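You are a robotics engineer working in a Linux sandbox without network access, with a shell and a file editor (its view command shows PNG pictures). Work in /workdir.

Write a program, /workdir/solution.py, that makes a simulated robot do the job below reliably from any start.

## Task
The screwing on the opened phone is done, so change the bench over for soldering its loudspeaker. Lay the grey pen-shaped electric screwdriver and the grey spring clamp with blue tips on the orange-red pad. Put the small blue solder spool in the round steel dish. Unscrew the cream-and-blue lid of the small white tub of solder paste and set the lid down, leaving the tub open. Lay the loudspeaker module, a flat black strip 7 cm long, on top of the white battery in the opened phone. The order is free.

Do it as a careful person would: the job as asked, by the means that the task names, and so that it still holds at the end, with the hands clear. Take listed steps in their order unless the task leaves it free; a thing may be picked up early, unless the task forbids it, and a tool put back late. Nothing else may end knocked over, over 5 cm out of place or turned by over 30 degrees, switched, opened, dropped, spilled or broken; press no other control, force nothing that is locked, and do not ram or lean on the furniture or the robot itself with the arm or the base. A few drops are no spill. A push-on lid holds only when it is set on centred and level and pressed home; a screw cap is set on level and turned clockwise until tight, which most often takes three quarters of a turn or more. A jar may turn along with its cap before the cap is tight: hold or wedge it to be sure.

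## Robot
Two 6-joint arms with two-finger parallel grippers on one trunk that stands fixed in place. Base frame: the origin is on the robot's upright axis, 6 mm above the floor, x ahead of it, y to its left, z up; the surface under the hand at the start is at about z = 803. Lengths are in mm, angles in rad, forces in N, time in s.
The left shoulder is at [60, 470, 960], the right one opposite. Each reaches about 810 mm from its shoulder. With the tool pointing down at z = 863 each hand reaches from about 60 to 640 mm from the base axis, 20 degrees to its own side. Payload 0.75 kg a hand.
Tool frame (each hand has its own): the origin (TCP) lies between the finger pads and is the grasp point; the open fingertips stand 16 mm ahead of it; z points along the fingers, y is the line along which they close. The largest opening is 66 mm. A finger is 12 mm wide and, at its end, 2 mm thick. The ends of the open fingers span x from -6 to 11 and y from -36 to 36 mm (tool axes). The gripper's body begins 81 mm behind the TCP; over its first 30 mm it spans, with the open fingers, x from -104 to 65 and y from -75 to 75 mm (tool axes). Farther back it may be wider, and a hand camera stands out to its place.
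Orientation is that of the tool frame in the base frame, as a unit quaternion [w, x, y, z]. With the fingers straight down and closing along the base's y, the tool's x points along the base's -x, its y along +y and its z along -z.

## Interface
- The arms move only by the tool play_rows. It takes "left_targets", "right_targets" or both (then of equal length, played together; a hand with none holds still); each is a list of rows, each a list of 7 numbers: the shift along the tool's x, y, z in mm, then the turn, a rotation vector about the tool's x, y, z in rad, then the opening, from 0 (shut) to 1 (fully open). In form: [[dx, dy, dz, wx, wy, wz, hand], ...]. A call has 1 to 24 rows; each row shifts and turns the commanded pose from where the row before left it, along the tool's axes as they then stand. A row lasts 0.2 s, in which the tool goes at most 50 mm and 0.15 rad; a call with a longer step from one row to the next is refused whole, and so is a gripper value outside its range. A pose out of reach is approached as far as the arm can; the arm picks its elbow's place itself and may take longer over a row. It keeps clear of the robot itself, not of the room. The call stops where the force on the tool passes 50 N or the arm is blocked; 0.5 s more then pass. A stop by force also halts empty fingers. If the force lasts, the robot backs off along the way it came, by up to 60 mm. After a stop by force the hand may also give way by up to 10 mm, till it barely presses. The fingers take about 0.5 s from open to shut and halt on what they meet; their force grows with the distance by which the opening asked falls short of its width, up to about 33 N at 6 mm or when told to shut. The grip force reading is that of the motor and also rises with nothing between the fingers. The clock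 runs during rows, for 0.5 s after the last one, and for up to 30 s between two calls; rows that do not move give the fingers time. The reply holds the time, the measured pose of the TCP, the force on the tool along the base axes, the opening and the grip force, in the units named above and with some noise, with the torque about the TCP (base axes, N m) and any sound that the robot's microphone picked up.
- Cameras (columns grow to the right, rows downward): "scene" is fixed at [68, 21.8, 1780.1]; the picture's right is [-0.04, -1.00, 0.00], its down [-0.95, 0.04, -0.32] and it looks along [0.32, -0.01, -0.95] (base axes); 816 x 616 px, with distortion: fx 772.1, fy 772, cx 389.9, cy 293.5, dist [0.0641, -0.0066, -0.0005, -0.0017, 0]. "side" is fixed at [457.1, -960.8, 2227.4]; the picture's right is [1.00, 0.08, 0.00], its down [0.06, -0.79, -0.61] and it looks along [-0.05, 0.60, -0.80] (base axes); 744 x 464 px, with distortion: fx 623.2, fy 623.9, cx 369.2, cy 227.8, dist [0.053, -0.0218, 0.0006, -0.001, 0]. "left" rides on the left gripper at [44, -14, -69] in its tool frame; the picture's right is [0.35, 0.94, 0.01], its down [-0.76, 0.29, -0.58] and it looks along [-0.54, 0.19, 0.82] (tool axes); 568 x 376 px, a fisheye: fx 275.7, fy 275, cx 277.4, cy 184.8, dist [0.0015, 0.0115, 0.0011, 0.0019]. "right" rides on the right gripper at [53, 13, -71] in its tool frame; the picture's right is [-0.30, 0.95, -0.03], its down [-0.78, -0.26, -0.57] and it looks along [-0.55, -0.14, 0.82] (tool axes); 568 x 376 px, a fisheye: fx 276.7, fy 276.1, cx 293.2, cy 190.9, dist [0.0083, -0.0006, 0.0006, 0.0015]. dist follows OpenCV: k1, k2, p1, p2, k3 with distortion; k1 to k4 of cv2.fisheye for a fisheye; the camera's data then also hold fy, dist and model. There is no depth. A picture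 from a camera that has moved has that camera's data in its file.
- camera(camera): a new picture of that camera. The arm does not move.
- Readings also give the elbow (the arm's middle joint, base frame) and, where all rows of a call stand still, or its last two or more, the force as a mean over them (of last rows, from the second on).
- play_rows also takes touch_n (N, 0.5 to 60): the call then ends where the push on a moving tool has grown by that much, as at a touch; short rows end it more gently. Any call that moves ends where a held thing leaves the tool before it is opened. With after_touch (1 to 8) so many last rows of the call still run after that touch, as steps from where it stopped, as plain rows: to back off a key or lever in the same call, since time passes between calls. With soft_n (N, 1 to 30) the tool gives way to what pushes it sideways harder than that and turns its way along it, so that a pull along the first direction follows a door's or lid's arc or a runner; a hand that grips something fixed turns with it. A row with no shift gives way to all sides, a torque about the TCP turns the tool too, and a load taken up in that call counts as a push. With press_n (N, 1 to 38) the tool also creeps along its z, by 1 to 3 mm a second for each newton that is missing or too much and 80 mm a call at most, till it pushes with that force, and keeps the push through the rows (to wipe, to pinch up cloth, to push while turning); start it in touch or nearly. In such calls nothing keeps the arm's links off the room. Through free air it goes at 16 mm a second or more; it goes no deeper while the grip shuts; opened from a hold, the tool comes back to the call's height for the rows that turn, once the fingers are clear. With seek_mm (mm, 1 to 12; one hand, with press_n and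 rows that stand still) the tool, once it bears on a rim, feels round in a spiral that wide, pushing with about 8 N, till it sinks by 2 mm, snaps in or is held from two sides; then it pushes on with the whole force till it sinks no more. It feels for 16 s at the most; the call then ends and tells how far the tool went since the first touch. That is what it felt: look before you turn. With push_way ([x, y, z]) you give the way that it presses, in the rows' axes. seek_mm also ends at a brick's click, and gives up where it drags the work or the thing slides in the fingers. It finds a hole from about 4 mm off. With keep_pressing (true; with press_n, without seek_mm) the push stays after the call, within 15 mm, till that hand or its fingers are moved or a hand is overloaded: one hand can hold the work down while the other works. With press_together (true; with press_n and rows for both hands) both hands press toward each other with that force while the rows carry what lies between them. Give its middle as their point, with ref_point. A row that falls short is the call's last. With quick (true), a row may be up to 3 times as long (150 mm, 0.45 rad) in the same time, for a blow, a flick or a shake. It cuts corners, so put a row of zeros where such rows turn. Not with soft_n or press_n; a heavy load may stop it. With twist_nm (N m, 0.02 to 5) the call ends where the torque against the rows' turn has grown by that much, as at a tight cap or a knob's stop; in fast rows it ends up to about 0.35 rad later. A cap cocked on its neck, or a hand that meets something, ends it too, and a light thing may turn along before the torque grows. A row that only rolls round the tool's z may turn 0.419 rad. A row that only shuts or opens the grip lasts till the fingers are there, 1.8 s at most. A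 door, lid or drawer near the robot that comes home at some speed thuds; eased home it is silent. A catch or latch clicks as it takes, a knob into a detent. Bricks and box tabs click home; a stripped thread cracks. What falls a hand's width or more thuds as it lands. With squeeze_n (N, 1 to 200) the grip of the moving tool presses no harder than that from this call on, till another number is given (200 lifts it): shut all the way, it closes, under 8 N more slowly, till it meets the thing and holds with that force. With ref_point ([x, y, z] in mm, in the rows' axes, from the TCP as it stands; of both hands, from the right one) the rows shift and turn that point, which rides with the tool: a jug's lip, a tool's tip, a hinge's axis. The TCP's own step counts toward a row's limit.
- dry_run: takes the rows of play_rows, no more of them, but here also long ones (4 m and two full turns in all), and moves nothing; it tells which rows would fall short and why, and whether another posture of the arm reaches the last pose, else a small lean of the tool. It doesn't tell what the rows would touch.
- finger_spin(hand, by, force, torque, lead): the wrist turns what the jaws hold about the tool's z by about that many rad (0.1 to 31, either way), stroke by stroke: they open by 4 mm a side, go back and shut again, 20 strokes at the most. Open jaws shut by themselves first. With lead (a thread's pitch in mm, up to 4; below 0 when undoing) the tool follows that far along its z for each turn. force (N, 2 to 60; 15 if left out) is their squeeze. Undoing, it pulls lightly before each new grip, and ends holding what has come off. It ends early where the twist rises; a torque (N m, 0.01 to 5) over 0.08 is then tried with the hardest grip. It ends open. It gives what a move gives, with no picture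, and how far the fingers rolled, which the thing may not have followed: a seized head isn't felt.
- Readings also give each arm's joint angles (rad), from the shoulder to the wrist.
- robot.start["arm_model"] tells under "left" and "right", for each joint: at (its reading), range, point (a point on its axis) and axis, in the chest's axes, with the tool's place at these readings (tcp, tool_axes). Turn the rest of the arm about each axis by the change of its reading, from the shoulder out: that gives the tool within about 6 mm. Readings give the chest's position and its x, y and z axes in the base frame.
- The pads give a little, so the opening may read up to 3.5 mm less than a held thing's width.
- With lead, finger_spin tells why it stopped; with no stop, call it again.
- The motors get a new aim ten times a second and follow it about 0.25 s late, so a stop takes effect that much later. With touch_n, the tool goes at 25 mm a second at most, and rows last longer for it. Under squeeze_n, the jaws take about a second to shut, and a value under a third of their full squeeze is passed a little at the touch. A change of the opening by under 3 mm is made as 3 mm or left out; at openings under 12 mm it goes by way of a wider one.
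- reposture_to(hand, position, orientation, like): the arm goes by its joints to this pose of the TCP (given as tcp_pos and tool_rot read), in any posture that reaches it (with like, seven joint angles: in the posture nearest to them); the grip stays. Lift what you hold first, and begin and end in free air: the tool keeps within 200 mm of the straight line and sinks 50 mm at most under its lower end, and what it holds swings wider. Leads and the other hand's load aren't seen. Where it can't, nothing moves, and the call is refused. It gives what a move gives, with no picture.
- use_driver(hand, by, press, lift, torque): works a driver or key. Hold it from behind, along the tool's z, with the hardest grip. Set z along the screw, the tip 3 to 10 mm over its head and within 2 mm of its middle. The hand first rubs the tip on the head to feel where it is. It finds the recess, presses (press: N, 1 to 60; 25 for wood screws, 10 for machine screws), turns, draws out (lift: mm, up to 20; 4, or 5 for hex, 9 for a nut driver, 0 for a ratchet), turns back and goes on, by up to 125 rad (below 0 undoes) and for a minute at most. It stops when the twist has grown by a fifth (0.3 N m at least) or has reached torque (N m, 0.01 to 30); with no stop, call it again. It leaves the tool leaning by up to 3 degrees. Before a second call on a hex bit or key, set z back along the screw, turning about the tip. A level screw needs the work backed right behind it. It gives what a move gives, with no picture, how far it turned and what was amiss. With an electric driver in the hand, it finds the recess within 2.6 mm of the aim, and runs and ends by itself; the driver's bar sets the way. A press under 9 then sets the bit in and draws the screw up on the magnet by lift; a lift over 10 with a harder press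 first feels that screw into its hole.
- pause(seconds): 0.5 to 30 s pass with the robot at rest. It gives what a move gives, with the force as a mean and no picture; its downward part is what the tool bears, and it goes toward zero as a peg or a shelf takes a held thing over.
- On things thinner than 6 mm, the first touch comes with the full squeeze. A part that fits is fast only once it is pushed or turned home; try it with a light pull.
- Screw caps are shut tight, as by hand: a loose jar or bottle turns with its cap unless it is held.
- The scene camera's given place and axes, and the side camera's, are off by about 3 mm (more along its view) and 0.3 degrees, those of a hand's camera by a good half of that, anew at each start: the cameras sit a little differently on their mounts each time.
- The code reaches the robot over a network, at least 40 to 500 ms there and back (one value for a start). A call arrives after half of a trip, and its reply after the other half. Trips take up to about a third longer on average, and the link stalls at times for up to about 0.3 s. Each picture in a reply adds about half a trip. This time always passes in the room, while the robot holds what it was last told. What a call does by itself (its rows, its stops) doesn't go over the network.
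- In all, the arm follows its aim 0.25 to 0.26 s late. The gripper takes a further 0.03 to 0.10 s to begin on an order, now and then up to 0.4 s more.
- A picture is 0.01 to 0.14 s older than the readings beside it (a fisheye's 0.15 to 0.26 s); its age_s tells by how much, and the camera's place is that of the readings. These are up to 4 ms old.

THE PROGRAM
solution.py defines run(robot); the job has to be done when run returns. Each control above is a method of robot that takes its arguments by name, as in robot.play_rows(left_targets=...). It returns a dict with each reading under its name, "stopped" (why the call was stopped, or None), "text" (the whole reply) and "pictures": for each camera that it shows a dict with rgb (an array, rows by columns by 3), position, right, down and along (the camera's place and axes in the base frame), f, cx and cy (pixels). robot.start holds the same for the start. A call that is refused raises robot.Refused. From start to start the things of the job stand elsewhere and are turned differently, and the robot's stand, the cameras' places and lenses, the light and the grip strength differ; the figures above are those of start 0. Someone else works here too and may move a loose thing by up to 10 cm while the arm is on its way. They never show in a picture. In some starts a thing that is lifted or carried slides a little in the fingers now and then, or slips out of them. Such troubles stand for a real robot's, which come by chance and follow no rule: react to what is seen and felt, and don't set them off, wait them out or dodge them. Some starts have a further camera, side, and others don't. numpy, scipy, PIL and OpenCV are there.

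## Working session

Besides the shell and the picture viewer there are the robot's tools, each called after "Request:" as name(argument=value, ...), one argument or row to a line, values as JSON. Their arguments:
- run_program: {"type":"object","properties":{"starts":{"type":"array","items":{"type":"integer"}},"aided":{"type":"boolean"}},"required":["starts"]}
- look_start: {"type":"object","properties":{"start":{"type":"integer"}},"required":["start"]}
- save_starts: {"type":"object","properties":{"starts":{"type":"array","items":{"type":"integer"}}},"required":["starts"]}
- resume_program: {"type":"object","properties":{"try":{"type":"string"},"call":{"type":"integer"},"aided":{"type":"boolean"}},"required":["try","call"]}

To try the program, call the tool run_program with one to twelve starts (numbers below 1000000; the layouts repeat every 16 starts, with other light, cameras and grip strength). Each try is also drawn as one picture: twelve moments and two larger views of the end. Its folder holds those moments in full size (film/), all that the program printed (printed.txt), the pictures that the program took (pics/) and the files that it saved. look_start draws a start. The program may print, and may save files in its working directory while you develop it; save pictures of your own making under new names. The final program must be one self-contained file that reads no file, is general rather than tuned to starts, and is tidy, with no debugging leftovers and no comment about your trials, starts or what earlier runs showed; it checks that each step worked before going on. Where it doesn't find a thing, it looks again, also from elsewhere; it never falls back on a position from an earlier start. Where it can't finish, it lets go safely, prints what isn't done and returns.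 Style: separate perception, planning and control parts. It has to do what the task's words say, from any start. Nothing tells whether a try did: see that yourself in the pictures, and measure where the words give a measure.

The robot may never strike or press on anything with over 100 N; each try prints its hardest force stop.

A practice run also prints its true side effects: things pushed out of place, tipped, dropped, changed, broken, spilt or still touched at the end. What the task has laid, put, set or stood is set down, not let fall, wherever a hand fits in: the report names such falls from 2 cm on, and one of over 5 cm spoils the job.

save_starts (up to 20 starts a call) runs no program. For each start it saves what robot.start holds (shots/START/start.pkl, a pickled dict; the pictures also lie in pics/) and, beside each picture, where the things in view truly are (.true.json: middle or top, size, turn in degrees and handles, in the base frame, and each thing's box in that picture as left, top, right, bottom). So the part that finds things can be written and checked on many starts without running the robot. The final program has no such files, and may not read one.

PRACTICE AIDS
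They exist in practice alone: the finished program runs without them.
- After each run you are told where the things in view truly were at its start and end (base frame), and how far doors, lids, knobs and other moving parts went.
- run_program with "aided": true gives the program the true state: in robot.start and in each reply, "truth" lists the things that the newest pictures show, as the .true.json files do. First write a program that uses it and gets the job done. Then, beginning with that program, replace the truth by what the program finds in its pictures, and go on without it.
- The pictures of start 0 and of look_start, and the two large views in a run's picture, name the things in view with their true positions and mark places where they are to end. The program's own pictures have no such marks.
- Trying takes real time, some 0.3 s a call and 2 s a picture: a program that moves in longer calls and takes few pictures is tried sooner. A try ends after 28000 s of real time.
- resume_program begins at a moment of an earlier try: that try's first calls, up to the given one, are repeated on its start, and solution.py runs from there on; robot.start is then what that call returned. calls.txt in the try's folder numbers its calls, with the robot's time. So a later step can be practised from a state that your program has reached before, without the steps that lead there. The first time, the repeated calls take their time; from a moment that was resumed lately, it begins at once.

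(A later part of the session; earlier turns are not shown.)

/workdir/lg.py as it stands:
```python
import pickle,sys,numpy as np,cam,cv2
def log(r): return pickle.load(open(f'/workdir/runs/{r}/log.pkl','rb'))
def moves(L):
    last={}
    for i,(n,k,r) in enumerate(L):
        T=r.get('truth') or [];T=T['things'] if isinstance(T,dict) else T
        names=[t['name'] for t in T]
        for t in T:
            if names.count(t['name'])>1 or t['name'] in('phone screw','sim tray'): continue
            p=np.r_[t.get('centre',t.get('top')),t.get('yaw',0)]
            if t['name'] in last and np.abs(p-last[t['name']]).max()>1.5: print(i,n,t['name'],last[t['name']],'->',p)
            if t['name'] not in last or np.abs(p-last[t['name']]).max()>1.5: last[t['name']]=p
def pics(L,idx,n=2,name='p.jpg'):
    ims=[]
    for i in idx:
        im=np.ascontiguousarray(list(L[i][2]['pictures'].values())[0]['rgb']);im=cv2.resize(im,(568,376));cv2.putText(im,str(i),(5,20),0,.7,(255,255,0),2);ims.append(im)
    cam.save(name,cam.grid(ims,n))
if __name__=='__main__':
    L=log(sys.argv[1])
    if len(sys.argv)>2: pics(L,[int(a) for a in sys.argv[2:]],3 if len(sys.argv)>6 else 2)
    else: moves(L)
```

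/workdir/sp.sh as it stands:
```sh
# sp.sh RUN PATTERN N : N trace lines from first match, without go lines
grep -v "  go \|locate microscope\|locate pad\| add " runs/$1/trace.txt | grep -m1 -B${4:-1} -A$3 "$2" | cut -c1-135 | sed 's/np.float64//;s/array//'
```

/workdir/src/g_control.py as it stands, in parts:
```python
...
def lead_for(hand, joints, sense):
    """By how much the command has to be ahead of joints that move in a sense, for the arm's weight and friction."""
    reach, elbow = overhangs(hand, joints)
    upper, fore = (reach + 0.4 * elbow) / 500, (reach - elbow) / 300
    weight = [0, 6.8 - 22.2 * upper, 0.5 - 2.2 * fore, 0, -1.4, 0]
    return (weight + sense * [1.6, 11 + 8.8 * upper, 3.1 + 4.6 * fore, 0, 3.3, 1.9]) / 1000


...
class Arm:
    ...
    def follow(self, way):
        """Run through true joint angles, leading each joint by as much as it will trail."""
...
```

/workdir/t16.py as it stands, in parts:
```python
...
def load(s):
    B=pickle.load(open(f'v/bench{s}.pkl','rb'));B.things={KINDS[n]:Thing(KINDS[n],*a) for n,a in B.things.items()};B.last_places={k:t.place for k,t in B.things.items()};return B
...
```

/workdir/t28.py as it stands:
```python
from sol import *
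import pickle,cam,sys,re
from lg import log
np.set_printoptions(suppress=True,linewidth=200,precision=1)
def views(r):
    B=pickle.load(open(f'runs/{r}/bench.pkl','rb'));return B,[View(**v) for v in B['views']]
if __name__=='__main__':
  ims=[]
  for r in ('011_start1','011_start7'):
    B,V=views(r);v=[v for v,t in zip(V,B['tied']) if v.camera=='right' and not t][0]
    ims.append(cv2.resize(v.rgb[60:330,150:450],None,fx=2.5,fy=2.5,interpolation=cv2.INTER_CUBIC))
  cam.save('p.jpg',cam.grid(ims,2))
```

Request:
run_program(
  starts=[16,18,19,23,26,27],
  aided=true,
)

```text
start 16: the program ran to its end; ended at 486 s after 192 calls; force stops 0; side effects: none; picture: runs/018_start16/film.png
truly, at the start (base frame, mm): electric screwdriver middle [413.0, -95.0, 812.0], turned -80.0 degrees; heat pad middle [545.0, -15.0, 819.0], turned -87.0 degrees; solder spool middle [339.0, 233.0, 816.0], turned -147.0 degrees; parts dish top [338.0, 329.0, 805.0], turned -74.0 degrees; solder paste tub middle [358.0, 116.0, 812.0], turned -82.0 degrees; loudspeaker module middle [373.0, 86.0, 805.0], turned 2.0 degrees; phone battery middle [349.0, -10.0, 810.0], turned -84.0 degrees; spring clamp middle [348.0, -240.0, 810.0], turned -2.0 degrees; red test probe middle [402.0, 81.0, 1027.0], turned 108.0 degrees; microscope head middle [446.0, 92.0, 1156.0], slid to -0.0 (shut -21.0, open 21.0); hex bolt middle [404.0, 212.0, 809.0], turned -78.0 degrees; tub lid middle [358.0, 116.0, 823.0], turned -82.0 degrees; plastic washer middle [382.0, 183.0, 804.0], turned -69.0 degrees; wire offcut middle [388.0, 242.0, 804.0], turned -103.0 degrees; focus knob middle [530.0, 137.0, 1156.0], turned to -0.0 degrees (shut -150.0, open 150.0); flat screwdriver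 middle [455.0, 326.0, 829.0], turned -84.0 degrees
truly, at the end (base frame, mm): electric screwdriver middle [548.0, -80.0, 829.0], turned -130.0 degrees; heat pad middle [543.0, -15.0, 819.0], turned -87.0 degrees; solder spool middle [349.0, 320.0, 821.0], turned -135.0 degrees; parts dish top [343.0, 327.0, 805.0], turned -73.0 degrees; solder paste tub middle [351.0, 141.0, 812.0], turned -82.0 degrees; loudspeaker module middle [346.0, -9.0, 815.0], turned -84.0 degrees; phone battery middle [348.0, -9.0, 810.0], turned -83.0 degrees; spring clamp middle [508.0, -33.0, 828.0], turned -101.0 degrees; spray trigger middle [358.0, -449.0, 815.0], turned to -0.0 degrees (shut 0.0, open 22.0); alcohol sprayer middle [372.0, -403.0, 820.0], turned 4.0 degrees; long driver bit middle [332.0, -347.0, 805.0], turned -34.0 degrees; parts dish middle [343.0, 327.0, 813.0], turned -73.0 degrees; cotton bud middle [353.0, -336.0, 805.0], turned -25.0 degrees; pliers arm middle [476.0, -500.0, 807.0], turned to -0.0 degrees (shut 0.0, open 28.0); orange pliers middle [470.0, -490.0, 807.0], turned -2.0 degrees; thin rubber ring middle [321.0, -279.0, 804.0], turned -88.0 degrees
truly, parts that move: microscope head slides from -21 (shut) to 21 (open) mm: -0 at the start, -0 to -0 on the way, -0 at the end; focus knob turns from -150 (shut) to 150 (open) degrees: -0 at the start, -0 to -0 on the way, -0 at the end; tighten button slides from 0 (shut) to 1 (open) mm: -0 at the start, -0 to -0 on the way, -0 at the end; loosen button slides from 0 (shut) to 1 (open) mm: -0 at the start, -0 to -0 on the way, -0 at the end; screwdriver bit turns from 0 (shut) to 360 (open) degrees: -0 at the start, -0 to -0 on the way, -0 at the end; spray trigger turns from 0 (shut) to 22 (open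) degrees: -0 at the start, -0 to -0 on the way, -0 at the end; pliers arm turns from 0 (shut) to 28 (open) degrees: -0 at the start, -0 to -0 on the way, -0 at the end; sprung jaw slides from 0 (shut) to 15 (open) mm: -0 at the start, -0 to -0 on the way, -0 at the end
The bench is changed over.

start 18: the program ran to its end; ended at 476 s after 187 calls; force stops 0; side effects: none; picture: runs/018_start18/film.png
truly, at the start (base frame, mm): electric screwdriver middle [372.0, -131.0, 749.0], turned -79.0 degrees; heat pad middle [492.0, -55.0, 755.0], turned -87.0 degrees; solder spool middle [315.0, 94.0, 753.0], turned 77.0 degrees; parts dish top [301.0, 259.0, 742.0], turned -79.0 degrees; solder paste tub middle [301.0, 140.0, 749.0], turned -81.0 degrees; loudspeaker module middle [332.0, 34.0, 742.0], turned 3.0 degrees; phone battery middle [312.0, -53.0, 747.0], turned -83.0 degrees; spring clamp middle [315.0, -264.0, 746.0], turned -1.0 degrees; red test probe middle [360.0, 31.0, 946.0], turned 112.0 degrees; microscope head middle [400.0, 41.0, 1064.0], slid to -0.0 (shut -19.0, open 19.0); focus knob middle [475.0, 83.0, 1064.0], turned to -0.0 degrees (shut -150.0, open 150.0); flat screwdriver middle [404.0, 256.0, 765.0], turned -83.0 degrees; hex bolt middle [386.0, 150.0, 746.0], turned -79.0 degrees; sprung jaw middle [408.0, 210.0, 752.0], slid to -0.0 (shut 0.0, open 14.0); plastic block middle [412.0, 153.0, 744.0], turned -87.0 degrees; tub lid middle [301.0, 140.0, 759.0], turned -81.0 degrees
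truly, at the end (base frame, mm): electric screwdriver middle [489.0, -63.0, 765.0], turned -141.0 degrees; heat pad middle [492.0, -55.0, 755.0], turned -87.0 degrees; solder spool middle [292.0, 253.0, 757.0], turned 108.0 degrees; parts dish top [299.0, 257.0, 742.0], turned -79.0 degrees; solder paste tub middle [295.0, 139.0, 749.0], turned -81.0 degrees; loudspeaker module middle [314.0, -52.0, 751.0], turned -47.0 degrees; phone battery middle [313.0, -52.0, 747.0], turned -83.0 degrees; spring clamp middle [447.0, -34.0, 762.0], turned 60.0 degrees; spray trigger middle [327.0, -455.0, 751.0], turned to -0.0 degrees (shut 0.0, open 22.0); alcohol sprayer middle [339.0, -413.0, 756.0], turned 5.0 degrees; long driver bit middle [301.0, -363.0, 742.0], turned -33.0 degrees; orange pliers middle [430.0, -491.0, 744.0], turned -1.0 degrees; pliers arm middle [436.0, -501.0, 745.0], turned to -0.0 degrees (shut 0.0, open 28.0); cotton bud middle [320.0, -352.0, 742.0], turned -24.0 degrees; white cable middle [427.0, -381.0, 746.0]; 9 V battery middle [470.0, -580.0, 764.0], turned -93.0 degrees
truly, parts that move: microscope head slides from -19 (shut) to 19 (open) mm: -0 at the start, -0 to -0 on the way, -0 at the end; focus knob turns from -150 (shut) to 150 (open) degrees: -0 at the start, -0 to -0 on the way, -0 at the end; sprung jaw slides from 0 (shut) to 14 (open) mm: -0 at the start, -0 to -0 on the way, -0 at the end; loosen button slides from 0 (shut) to 1 (open) mm: -0 at the start, -0 to -0 on the way, -0 at the end; tighten button slides from 0 (shut) to 1 (open) mm: -0 at the start, -0 to -0 on the way, -0 at the end; spray trigger turns from 0 (shut) to 22 (open) degrees: -0 at the start, -0 to -0 on the way, -0 at the end; pliers arm turns from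 0 (shut) to 28 (open) degrees: -0 at the start, -0 to -0 on the way, -0 at the end; clamp arm turns from 0 (shut) to 26 (open) degrees: -0 at the start, -0 to -0 on the way, -0 at the end
The bench is changed over.

start 19: the program ran to its end; ended at 524 s after 212 calls; force stops 0; side effects: none; picture: runs/018_start19/film.png
truly, at the start (base frame, mm): electric screwdriver middle [367.0, -111.0, 824.0], turned -84.0 degrees; heat pad middle [504.0, -40.0, 830.0], turned -92.0 degrees; solder spool middle [321.0, 208.0, 828.0], turned 47.0 degrees; parts dish top [314.0, 340.0, 816.0], turned -79.0 degrees; solder paste tub middle [316.0, 132.0, 823.0], turned -100.0 degrees; loudspeaker module middle [339.0, 73.0, 816.0], turned -2.0 degrees; phone battery middle [308.0, -22.0, 822.0], turned -88.0 degrees; spring clamp middle [296.0, -256.0, 820.0], turned -10.0 degrees; flat screwdriver middle [438.0, 308.0, 841.0], turned -88.0 degrees; tighten button middle [368.0, -108.0, 834.0], slid to -0.0 (shut 0.0, open 1.0); sprung jaw middle [437.0, 257.0, 827.0], slid to -0.0 (shut 0.0, open 16.0); loosen button middle [369.0, -125.0, 834.0], slid to -0.0 (shut 0.0, open 1.0); red test probe middle [368.0, 66.0, 1039.0], turned 102.0 degrees; board holder middle [466.0, 255.0, 824.0], turned -4.0 degrees; hex bolt middle [408.0, 194.0, 821.0], turned -84.0 degrees; plastic block middle [437.0, 195.0, 818.0], turned -92.0 degrees
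truly, at the end (base frame, mm): electric screwdriver middle [508.0, -98.0, 841.0], turned -131.0 degrees; heat pad middle [504.0, -40.0, 830.0], turned -92.0 degrees; solder spool middle [303.0, 339.0, 832.0], turned 79.0 degrees; parts dish top [312.0, 339.0, 816.0], turned -80.0 degrees; solder paste tub middle [317.0, 134.0, 823.0], turned -101.0 degrees; loudspeaker module middle [307.0, -23.0, 826.0], turned 93.0 degrees; phone battery middle [309.0, -22.0, 822.0], turned -88.0 degrees; spring clamp middle [477.0, -48.0, 838.0], turned 39.0 degrees; spray trigger middle [287.0, -461.0, 826.0], turned to -0.0 degrees (shut 0.0, open 22.0); alcohol sprayer middle [304.0, -417.0, 831.0], turned 0.0 degrees; orange pliers middle [396.0, -510.0, 819.0], turned -6.0 degrees; pliers arm middle [401.0, -521.0, 819.0], turned to -0.0 degrees (shut 0.0, open 28.0); long driver bit middle [268.0, -358.0, 816.0], turned -38.0 degrees; cotton bud middle [290.0, -348.0, 816.0], turned -29.0 degrees; 9 V battery middle [418.0, -602.0, 840.0], turned -94.0 degrees; parts dish middle [312.0, 339.0, 825.0], turned -80.0 degrees
truly, parts that move: tighten button slides from 0 (shut) to 1 (open) mm: -0 at the start, -0 to -0 on the way, -0 at the end; sprung jaw slides from 0 (shut) to 16 (open) mm: -0 at the start, -0 to -0 on the way, -0 at the end; loosen button slides from 0 (shut) to 1 (open) mm: -0 at the start, -0 to -0 on the way, -0 at the end; screwdriver bit turns from 0 (shut) to 360 (open) degrees: -0 at the start, -0 to -0 on the way, -0 at the end; spray trigger turns from 0 (shut) to 22 (open) degrees: -0 at the start, -0 to -0 on the way, -0 at the end; pliers arm turns from 0 (shut) to 28 (open) degrees: -0 at the start, -0 to -0 on the way, -0 at the end; clamp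 arm turns from 0 (shut) to 26 (open) degrees: -0 at the start, -0 to -0 on the way, -0 at the end; tweezers leg turns from 0 (shut) to 4 (open) degrees: -0 at the start, -0 to -0 on the way, -0 at the end
Trying to lay the screwdriver on the pad: stopped in row 6 (right hand): the held thing left the tool; the commanded pose is now the measured one.
The bench is changed over.

start 23: the program ran to its end; ended at 524 s after 206 calls; force stops 0; side effects: none; picture: runs/018_start23/film.png
truly, at the start (base frame, mm): electric screwdriver middle [388.0, -50.0, 717.0], turned -76.0 degrees; heat pad middle [499.0, 28.0, 723.0], turned -84.0 degrees; solder spool middle [322.0, 142.0, 721.0], turned -167.0 degrees; parts dish top [297.0, 327.0, 711.0], turned -81.0 degrees; solder paste tub middle [304.0, 203.0, 717.0], turned -95.0 degrees; loudspeaker module middle [342.0, 107.0, 710.0], turned 6.0 degrees; phone battery middle [326.0, 21.0, 715.0], turned -80.0 degrees; spring clamp middle [339.0, -182.0, 714.0], turned 2.0 degrees; red test probe middle [368.0, 104.0, 907.0], turned 108.0 degrees; microscope head middle [406.0, 116.0, 1020.0], slid to -0.0 (shut -19.0, open 19.0); focus knob middle [477.0, 161.0, 1020.0], turned to -0.0 degrees (shut -150.0, open 150.0); tighten button middle [388.0, -47.0, 726.0], slid to -0.0 (shut 0.0, open 1.0); loosen button middle [391.0, -62.0, 726.0], slid to -0.0 (shut 0.0, open 1.0); opened phone middle [328.0, 9.0, 715.0], turned -80.0 degrees; screwdriver bit middle [370.0, 24.0, 718.0], turned to 0.0 degrees (shut 0.0, open 360.0); padded envelope middle [334.0, -8.0, 710.0], turned -95.0 degrees
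truly, at the end (base frame, mm): electric screwdriver middle [498.0, 27.0, 732.0], turned -130.0 degrees; heat pad middle [500.0, 28.0, 723.0], turned -84.0 degrees; solder spool middle [303.0, 317.0, 725.0], turned -143.0 degrees; parts dish top [298.0, 325.0, 711.0], turned -80.0 degrees; solder paste tub middle [307.0, 202.0, 717.0], turned -95.0 degrees; loudspeaker module middle [320.0, 19.0, 719.0], turned 103.0 degrees; phone battery middle [325.0, 20.0, 715.0], turned -80.0 degrees; spring clamp middle [518.0, -7.0, 728.0], turned 50.0 degrees; spray trigger middle [360.0, -365.0, 719.0], turned to -0.0 degrees (shut 0.0, open 22.0); parts dish middle [298.0, 325.0, 718.0], turned -80.0 degrees; alcohol sprayer middle [369.0, -324.0, 724.0], turned 8.0 degrees; 9 V battery middle [491.0, -471.0, 731.0], turned -69.0 degrees; pliers arm middle [467.0, -403.0, 712.0], turned to -0.0 degrees (shut 0.0, open 28.0); button middle [501.0, -619.0, 759.0], slid to -0.0 (shut 0.0, open 1.0); orange pliers middle [461.0, -394.0, 712.0], turned 2.0 degrees; red jumper lead middle [449.0, 364.0, 715.0]
truly, parts that move: microscope head slides from -19 (shut) to 19 (open) mm: -0 at the start, -0 to -0 on the way, -0 at the end; focus knob turns from -150 (shut) to 150 (open) degrees: -0 at the start, -0 to -0 on the way, -0 at the end; tighten button slides from 0 (shut) to 1 (open) mm: -0 at the start, -0 to -0 on the way, -0 at the end; loosen button slides from 0 (shut) to 1 (open) mm: -0 at the start, -0 to -0 on the way, -0 at the end; screwdriver bit turns from 0 (shut) to 360 (open) degrees: 0 at the start, 0 to 0 on the way, 0 at the end; spray trigger turns from 0 (shut) to 22 (open) degrees: -0 at the start, -0 to -0 on the way, -0 at the end; button slides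 from 0 (shut) to 1 (open) mm: -0 at the start, -0 to -0 on the way, -0 at the end; pliers arm turns from 0 (shut) to 28 (open) degrees: -0 at the start, -0 to -0 on the way, -0 at the end
The bench is changed over.

start 26: the program ran to its end; ended at 509 s after 210 calls; force stops 0; side effects: none; picture: runs/018_start26/film.png
truly, at the start (base frame, mm): electric screwdriver middle [394.0, -99.0, 814.0], turned -81.0 degrees; heat pad middle [526.0, -21.0, 820.0], turned -88.0 degrees; solder spool middle [316.0, 209.0, 818.0], turned -118.0 degrees; parts dish top [322.0, 319.0, 806.0], turned -102.0 degrees; solder paste tub middle [337.0, 145.0, 813.0], turned -100.0 degrees; loudspeaker module middle [356.0, 81.0, 806.0], turned 2.0 degrees; phone battery middle [331.0, -13.0, 812.0], turned -84.0 degrees; spring clamp middle [328.0, -241.0, 811.0], turned -3.0 degrees; red test probe middle [385.0, 77.0, 1027.0], turned 106.0 degrees; microscope head middle [429.0, 87.0, 1155.0], slid to -0.0 (shut -21.0, open 21.0); focus knob middle [512.0, 130.0, 1155.0], turned to -0.0 degrees (shut -150.0, open 150.0); opened phone middle [332.0, -26.0, 812.0], turned -84.0 degrees; padded envelope middle [337.0, -46.0, 805.0], turned -99.0 degrees; tighten button middle [394.0, -95.0, 824.0], slid to -0.0 (shut 0.0, open 1.0); loosen button middle [397.0, -112.0, 824.0], slid to -0.0 (shut 0.0, open 1.0); flat screwdriver middle [440.0, 319.0, 831.0], turned -85.0 degrees
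truly, at the end (base frame, mm): electric screwdriver middle [534.0, -79.0, 831.0], turned -131.0 degrees; heat pad middle [526.0, -20.0, 820.0], turned -88.0 degrees; solder spool middle [332.0, 313.0, 822.0], turned -110.0 degrees; parts dish top [324.0, 318.0, 806.0], turned -103.0 degrees; solder paste tub middle [336.0, 147.0, 813.0], turned -100.0 degrees; loudspeaker module middle [334.0, -11.0, 816.0], turned 97.0 degrees; phone battery middle [333.0, -12.0, 812.0], turned -84.0 degrees; spring clamp middle [487.0, -33.0, 829.0], turned -91.0 degrees; spray trigger middle [335.0, -449.0, 816.0], turned to -0.0 degrees (shut 0.0, open 22.0); alcohol sprayer middle [349.0, -404.0, 821.0], turned 4.0 degrees; long driver bit middle [310.0, -348.0, 806.0], turned -35.0 degrees; cotton bud middle [331.0, -337.0, 806.0], turned -26.0 degrees; orange pliers middle [446.0, -491.0, 808.0], turned -3.0 degrees; pliers arm middle [452.0, -501.0, 809.0], turned to -0.0 degrees (shut 0.0, open 28.0); parts dish middle [324.0, 318.0, 815.0], turned -103.0 degrees; yellow toothbrush middle [414.0, -313.0, 810.0], turned -6.0 degrees
truly, parts that move: microscope head slides from -21 (shut) to 21 (open) mm: -0 at the start, -0 to -0 on the way, -0 at the end; focus knob turns from -150 (shut) to 150 (open) degrees: -0 at the start, -0 to -0 on the way, -0 at the end; tighten button slides from 0 (shut) to 1 (open) mm: -0 at the start, -0 to -0 on the way, -0 at the end; loosen button slides from 0 (shut) to 1 (open) mm: -0 at the start, -0 to -0 on the way, -0 at the end; screwdriver bit turns from 0 (shut) to 360 (open) degrees: 0 at the start, 0 to 0 on the way, -0 at the end; spray trigger turns from 0 (shut) to 22 (open) degrees: -0 at the start, -0 to -0 on the way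, -0 at the end; pliers arm turns from 0 (shut) to 28 (open) degrees: -0 at the start, -0 to -0 on the way, -0 at the end; sprung jaw slides from 0 (shut) to 16 (open) mm: -0 at the start, -0 to -0 on the way, -0 at the end
The bench is changed over.

start 27: the program ran to its end; ended at 1014 s after 338 calls; force stops 0; side effects: none; picture: runs/018_start27/film.png
truly, at the start (base frame, mm): electric screwdriver middle [431.0, -121.0, 726.0], turned -82.0 degrees; heat pad middle [550.0, -54.0, 732.0], turned -89.0 degrees; solder spool middle [358.0, 78.0, 731.0], turned 5.0 degrees; parts dish top [370.0, 249.0, 720.0], turned -101.0 degrees; solder paste tub middle [374.0, 150.0, 726.0], turned -89.0 degrees; loudspeaker module middle [399.0, 40.0, 720.0], turned 1.0 degrees; phone battery middle [376.0, -43.0, 725.0], turned -85.0 degrees; spring clamp middle [369.0, -248.0, 724.0], turned -4.0 degrees; red test probe middle [426.0, 35.0, 917.0], turned 114.0 degrees; microscope head middle [465.0, 44.0, 1031.0], slid to -0.0 (shut -19.0, open 19.0); tub lid middle [374.0, 150.0, 736.0], turned -70.0 degrees; focus knob middle [540.0, 81.0, 1031.0], turned to -0.0 degrees (shut -150.0, open 150.0); wire offcut middle [423.0, 182.0, 719.0], turned -141.0 degrees; flat screwdriver middle [478.0, 251.0, 741.0], turned -86.0 degrees; plastic washer middle [425.0, 133.0, 719.0], turned -77.0 degrees; hex bolt middle [456.0, 150.0, 723.0], turned -81.0 degrees
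truly, at the end (base frame, mm): electric screwdriver middle [548.0, -65.0, 741.0], turned -140.0 degrees; heat pad middle [550.0, -54.0, 732.0], turned -89.0 degrees; solder spool middle [367.0, 257.0, 735.0], turned 18.0 degrees; parts dish top [369.0, 250.0, 720.0], turned -101.0 degrees; solder paste tub middle [378.0, 146.0, 726.0], turned -90.0 degrees; loudspeaker module middle [429.0, 20.0, 720.0], turned -17.0 degrees; phone battery middle [376.0, -43.0, 725.0], turned -85.0 degrees; spring clamp middle [567.0, -102.0, 739.0], turned -131.0 degrees; spray trigger middle [371.0, -433.0, 727.0], turned to -0.0 degrees (shut 0.0, open 22.0); alcohol sprayer middle [384.0, -393.0, 731.0], turned 4.0 degrees; long driver bit middle [347.0, -381.0, 719.0], turned -62.0 degrees; cotton bud middle [363.0, -374.0, 720.0], turned -71.0 degrees; pliers arm middle [476.0, -482.0, 722.0], turned to 0.0 degrees (shut 0.0, open 28.0); orange pliers middle [471.0, -473.0, 721.0], turned -4.0 degrees; 9 V battery middle [506.0, -556.0, 741.0], turned -112.0 degrees; white cable middle [466.0, -365.0, 723.0]
truly, parts that move: microscope head slides from -19 (shut) to 19 (open) mm: -0 at the start, -0 to -0 on the way, -0 at the end; focus knob turns from -150 (shut) to 150 (open) degrees: -0 at the start, -0 to -0 on the way, -0 at the end; loosen button slides from 0 (shut) to 1 (open) mm: -0 at the start, -0 to -0 on the way, -0 at the end; tighten button slides from 0 (shut) to 1 (open) mm: -0 at the start, -0 to -0 on the way, -0 at the end; clamp arm turns from 0 (shut) to 26 (open) degrees: -0 at the start, -0 to -0 on the way, -0 at the end; spray trigger turns from 0 (shut) to 22 (open) degrees: -0 at the start, -0 to -0 on the way, -0 at the end; pliers arm turns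 from 0 (shut) to 28 (open) degrees: 0 at the start, 0 to 0 on the way, 0 at the end; sprung jaw slides from 0 (shut) to 14 (open) mm: -0 at the start, -0 to -0 on the way, -0 at the end
Trying to lay the loudspeaker on the battery: the left hand missed the loudspeaker.
Trying to lay the loudspeaker on the battery: no hand has room to move the loudspeaker.
Trying to lay the loudspeaker on the battery: no hand has room to move the loudspeaker.
Trying to lay the loudspeaker on the battery: the loudspeaker was not found.
Trying to lay the loudspeaker on the battery: the loudspeaker was not found.
Trying to lay the loudspeaker on the battery: the loudspeaker was not found.
Not done: lay the loudspeaker on the battery.
```

```bash
cd /workdir && export OMP_NUM_THREADS=1 OPENBLAS_NUM_THREADS=1; python3 lg.py 018_start27 | grep "louds" | cut -c1-110 ; for s in 16 18 19 23 26 27; do sh sp.sh 018_start$s "approach loud" 3 0 | sed 2d| cut -c1-120; done; python3 lg.py 018_start19 | grep "electric" | cut -c1-110;  sh sp.sh 018_start19 "approach screw" 12 | cut -c1-120; python3 - <<'E'
from lg import *
L=log('018_start27')
for i in range(172,190):
    n,k,r=L[i]
    if n=='play_rows' and 'left_targets' in k: print(i,len(k['left_targets']),round(k['left_targets'][-1][6]*66,1),k.get('squeeze_n'),r['left_tcp_pos'],r['left_force'],r['left_gripper_width'],r['left_grip_force'],r['stopped'])
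E
```

```text
182 play_rows loudspeaker module [399.  40. 720.   1.] -> [400.  39. 720.   3.]
183 play_rows loudspeaker module [400.  39. 720.   3.] -> [429.  20. 720. -17.]
170 approach loudspeaker left cost 80 [-14.4   0.   -4.3] yaw -1 pitch 4 goal [349.1  -7.9 813.6]
174  move l 1 [359.7  86.9 802.2] miss [ 0.2 -0.2  3.2] 0.6 F [-0.2 -1.  11.7] w 26.3
177  grip ((17.437271471919786), 12, 'loudspeaker') 15.2 10.4 [359.8  86.5 802.3]
167 approach loudspeaker left cost 123 [-24.9   0.   -4. ] yaw 9 pitch 2 goal [311.1 -53.6 753.4]
170  move l 1 [309.5  31.4 742.1] miss [ 0.2 -1.3  2. ] 0.3 F [-7.6 13.2  7.9] w 25.0
173  grip ((15.698569360302118), 12, 'loudspeaker') 11.3 13.7 [310.7  31.2 742.2]
190 approach loudspeaker left cost 65 [-14.5  -0.   -4.3] yaw -1 pitch 4 goal [308.8 -17.3 828.6]
194  move l 1 [327.6  76.7 817. ] miss [ 0.2 -0.4  2.6] 0.6 F [ 3.4 -6.1 12.1] w 26.4
197  grip ((17.5711930395598), 12, 'loudspeaker') 15.5 9.5 [330.5  78.3 817.1]
186 approach loudspeaker left cost 135 [-19.8   0.   -3.7] yaw 9 pitch 4 goal [328.2  17.9 719.2]
189  move l 1 [326.5 103.6 709.2] miss [0.  2.2 2.4] 0.6 F [-11.2  12.6  13.2] w 23.8
192  grip ((15.337450784451965), 12, 'loudspeaker') 12.2 11.7 [328.7 104.8 709.3]
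185 approach loudspeaker left cost 68 [-13.9   0.   -4.1] yaw -1 pitch 4 goal [327.9 -12.1 816. ]
190  move l 1 [337.3  81.7 804.5] miss [-1.2 -0.8  2.1] 0.6 F [ 1.6 -5.8 17.2] w 25.1
193  grip ((16.917348975863685), 12, 'loudspeaker') 14.5 9.6 [338.   80.2 804.9]
177 approach loudspeaker left cost 148 [-24.7   0.   -3.8] yaw -1 pitch 4 goal [377.6 -40.6 728.7]
180  move l 1 [376.1  41.5 717.8] miss [-0.9 -1.4  2.3] 0.4 F [-14.7  19.6  10.7] w 23.6
183 TROUBLE the left hand missed the loudspeaker
68 play_rows electric screwdriver [ 367. -111.  824.  -84.] -> [ 373. -115.  823.  -90.]
80 play_rows electric screwdriver [ 373. -115.  823.  -90.] -> [ 372. -115.  860.  -90.]
81 play_rows electric screwdriver [ 372. -115.  860.  -90.] -> [ 506.  -99.  863. -131.]
82 play_rows electric screwdriver [ 506.  -99.  863. -131.] -> [ 506. -100.  861. -131.]
83 play_rows electric screwdriver [ 506. -100.  861. -131.] -> [ 509.  -99.  840. -131.]
62  locate screwdriver ['r'] (([ 369.4, -106.5,  819.5]), 276, 1.006, 0.77) 0.6s
62 approach screwdriver right cost 13 [28.2  0.   4.5] yaw 0 pitch 12 goal [515.8 -87.4 834.7]
64  move r 1 [ 373.  -142.6  857.9] miss [-0.3 -0.7 -1.3] 0.5 F [ -9.6 -11.3   1.9] w 26.1
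65  move r 1 [ 372.4 -134.8  823. ] miss [-0.1 -0.3 -1.1] 0.5 F [2.6 0.7 6.6] w 26.1
67  grip ((18.70797578736822), 200.0, 'screwdriver') 16.2 33.0 [ 371.8 -134.7  822.1]
68 TROUBLE stopped in row 6 (right hand): the held thing left the tool; the commanded pose is now the measured one
71  move r 1 [ 374.4 -139.7  871.5] miss [2. 1. 5.] 0.9 F [-12.6 -14.7  -1.4] w 66.0
73  locate screwdriver ['r'] (([ 374.7, -109.5,  818. ]), 271, 1.009, 0.74) 0.5s
73 approach screwdriver right cost 18 [28.3  0.   3.5] yaw 0 pitch 0 goal [509.8 -93.4 834.7]
76  move r 1 [ 375.2 -136.9  859.3] miss [0.1 0.8 0.9] 0.8 F [3.3 2.8 5.5] w 25.7
77  move r 1 [ 375.8 -137.1  823.7] miss [0.7 0.6 2.1] 0.9 F [2.6 3.7 7.9] w 25.7
79  grip ((18.771808556735706), 200.0, 'screwdriver') 15.8 32.4 [ 375.  -137.1  822.2]
80  move r 1 [ 374.9 -136.8  859.2] miss [-0.2  0.3  0.2] 0.5 F [ -0.9  -2.6 -11. ] w 15.8
80 take 
174 14 66.0 None [352.5, 151.4, 785.3] [-11.3, 11.7, 2.8] 66.1 0.0 None
175 24 66.0 None [359.1, 57.2, 782.6] [-11.7, 17.4, 2.5] 66.1 0.0 None
178 3 24.6 None [359.7, 56.2, 782.5] [-6.8, 10.4, 3.2] 23.9 0.1 None
179 8 24.6 None [371.0, 42.4, 747.9] [-12.4, 15.1, 5.3] 23.9 0.1 None
180 6 24.6 None [371.7, 42.2, 734.5] [-14.7, 19.6, 10.7] 23.6 0.0 None
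181 4 24.6 None [372.8, 40.6, 736.2] [-0.5, 0.2, 0.6] 23.9 0.0 None
182 6 15.6 None [372.8, 40.6, 736.2] [-3.0, 2.2, 0.9] 16.0 0.1 None
183 3 0.0 12 [372.8, 40.6, 736.2] [-2.5, 1.8, 0.1] 0.0 20.6 None
184 3 10.0 None [372.8, 40.6, 736.2] [-1.7, 3.7, 0.4] 9.9 0.0 None
185 10 10.0 None [354.8, 48.5, 781.7] [12.1, -17.5, -7.3] 9.9 0.1 None
186 3 66.0 None [355.3, 49.0, 781.7] [9.6, -12.3, -7.0] 65.7 0.0 None
188 4 66.0 None [356.1, 52.2, 782.3] [12.9, -18.0, -6.2] 65.7 0.0 None
```

```bash
cd /workdir && export OMP_NUM_THREADS=1 OPENBLAS_NUM_THREADS=1 && cat > t37.py <<'E'
from t28 import *
for s in (16,18,19,23,26,27):
    F=pickle.load(open(f'runs/018_start{s}/follow.pkl','rb'));L=log(f'018_start{s}')
    for f in F:
        if len(f['way'])==1 and np.abs(f['way'][0]-f['q0']).max()<.003:
            h=f['h'];i=f['i'];print(s,i,'q',f['q0'],'aim-q0',(f['way'][0]-f['q0'])*1e3,'lead',lead_for(h,f['q0'],np.zeros(6))*1e3,'dq',(f['q1']-f['q0'])*1e3)
            for j in range(i-1,i+3): r=L[j][2];print('    ',r[h+'_tcp_pos'],r[h+'_force'],r[h+'_gripper_width'],np.array(L[j][1][h+'_targets'][0][:6])*[1,1,1,1e3,1e3,1e3] if j==i else '')
E
python3 t37.py
```

```text
16 175 q [ 0.9  0.6  1.5 -0.1  1.  -2.1] aim-q0 [ 0. -0.  0.  0. -0.  0.] lead [  0.  -18.4  -1.4   0.   -1.4   0. ] dq [-0.2  0.2 -0.3  0.   0.1 -4.2]
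     [355.5, 84.6, 820.0] [-0.2, -1.0, 11.7] 26.3 
     [355.6, 84.6, 820.0] [-1.4, 1.5, 1.2] 26.3 [  2.8   4.9 -13.9 -18.9  15.4  10.5]
     [355.7, 84.2, 820.1] [2.1, -2.1, -0.9] 17.8 
     [355.6, 84.2, 820.1] [-4.1, 6.0, -0.2] 15.2 
18 171 q [ 1.1  0.8  1.4 -0.   1.  -1.8] aim-q0 [ 0.  0. -0. -0.  0.  0.] lead [  0.  -20.   -1.3   0.   -1.4   0. ] dq [-0.  -0.4  0.4 -5.  -2.1 -0. ]
     [308.2, 38.5, 754.4] [-7.6, 13.2, 7.9] 25.0 
     [309.1, 38.6, 754.5] [3.2, -4.7, -1.0] 25.0 [  0.4   2.3 -10.6  -9.4   8.9  -1.5]
     [309.2, 38.7, 754.5] [5.8, -10.6, -1.0] 15.6 
     [309.3, 38.4, 754.5] [7.0, -14.7, -0.3] 11.3 
19 195 q [ 1.   0.6  1.6 -0.1  1.  -2.1] aim-q0 [ 0.  0. -0.  0. -0.  0.] lead [  0.  -17.7  -1.4   0.   -1.4   0. ] dq [ 1.7  0.5 -0.7 -4.9  1.2 -0.5]
     [321.4, 72.9, 830.2] [3.4, -6.1, 12.1] 26.4 
     [321.4, 72.9, 830.2] [1.9, -4.6, 2.6] 26.4 [  4.7   2.5 -12.2 -12.6  20.7   0.9]
     [324.1, 74.4, 830.2] [1.8, -4.8, -0.7] 17.5 
     [324.1, 74.4, 830.2] [2.9, -7.0, -0.6] 15.5 
23 190 q [ 1.   0.7  1.7 -0.2  0.8 -1.8] aim-q0 [ 0.  0. -0.  0.  0.  0.] lead [  0.  -17.4  -1.    0.   -1.4   0. ] dq [  0.2   0.2   0.  -18.   -0.2   9.3]
     [322.0, 108.7, 724.2] [-11.2, 12.6, 13.2] 23.8 
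     [324.1, 109.7, 724.4] [3.8, -6.2, -0.9] 24.5 [ 1.6 -1.8 -9.4 -4.6 10.7  8.6]
     [324.1, 109.7, 724.4] [3.7, -8.1, -1.8] 15.6 
     [324.1, 109.7, 724.4] [4.6, -7.8, 0.6] 12.2 
26 191 q [ 1.   0.6  1.6 -0.1  0.9 -2.1] aim-q0 [ 0.  0. -0.  0.  0.  0.] lead [  0.  -18.   -1.4   0.   -1.4   0. ] dq [ 2.7 -1.2  2.  -7.3 -2.7  6.2]
     [334.2, 71.6, 819.8] [1.6, -5.8, 17.2] 25.1 
     [334.1, 71.4, 820.0] [1.2, -3.0, 9.8] 25.1 [  1.7   5.2 -10.8 -13.1  13.    2.7]
     [334.2, 70.9, 820.0] [-1.0, -1.0, 3.7] 16.9 
     [334.7, 70.1, 820.2] [3.9, -9.7, 5.8] 14.5 
27 181 q [ 0.9  0.9  1.2 -0.   1.  -2.2] aim-q0 [ 0.  0. -0.  0.  0.  0.] lead [  0.  -21.4  -1.4   0.   -1.4   0. ] dq [ 0.1 -1.1 -4.4 -0.  -0.5 -0.8]
     [371.7, 42.2, 734.5] [-14.7, 19.6, 10.7] 23.6 
     [372.8, 40.6, 736.2] [-0.5, 0.2, 0.6] 23.9 [  0.2   3.4 -11.   -3.1   6.1   3.2]
     [372.8, 40.6, 736.2] [-3.0, 2.2, 0.9] 16.0 
     [372.8, 40.6, 736.2] [-2.5, 1.8, 0.1] 0.0 
```

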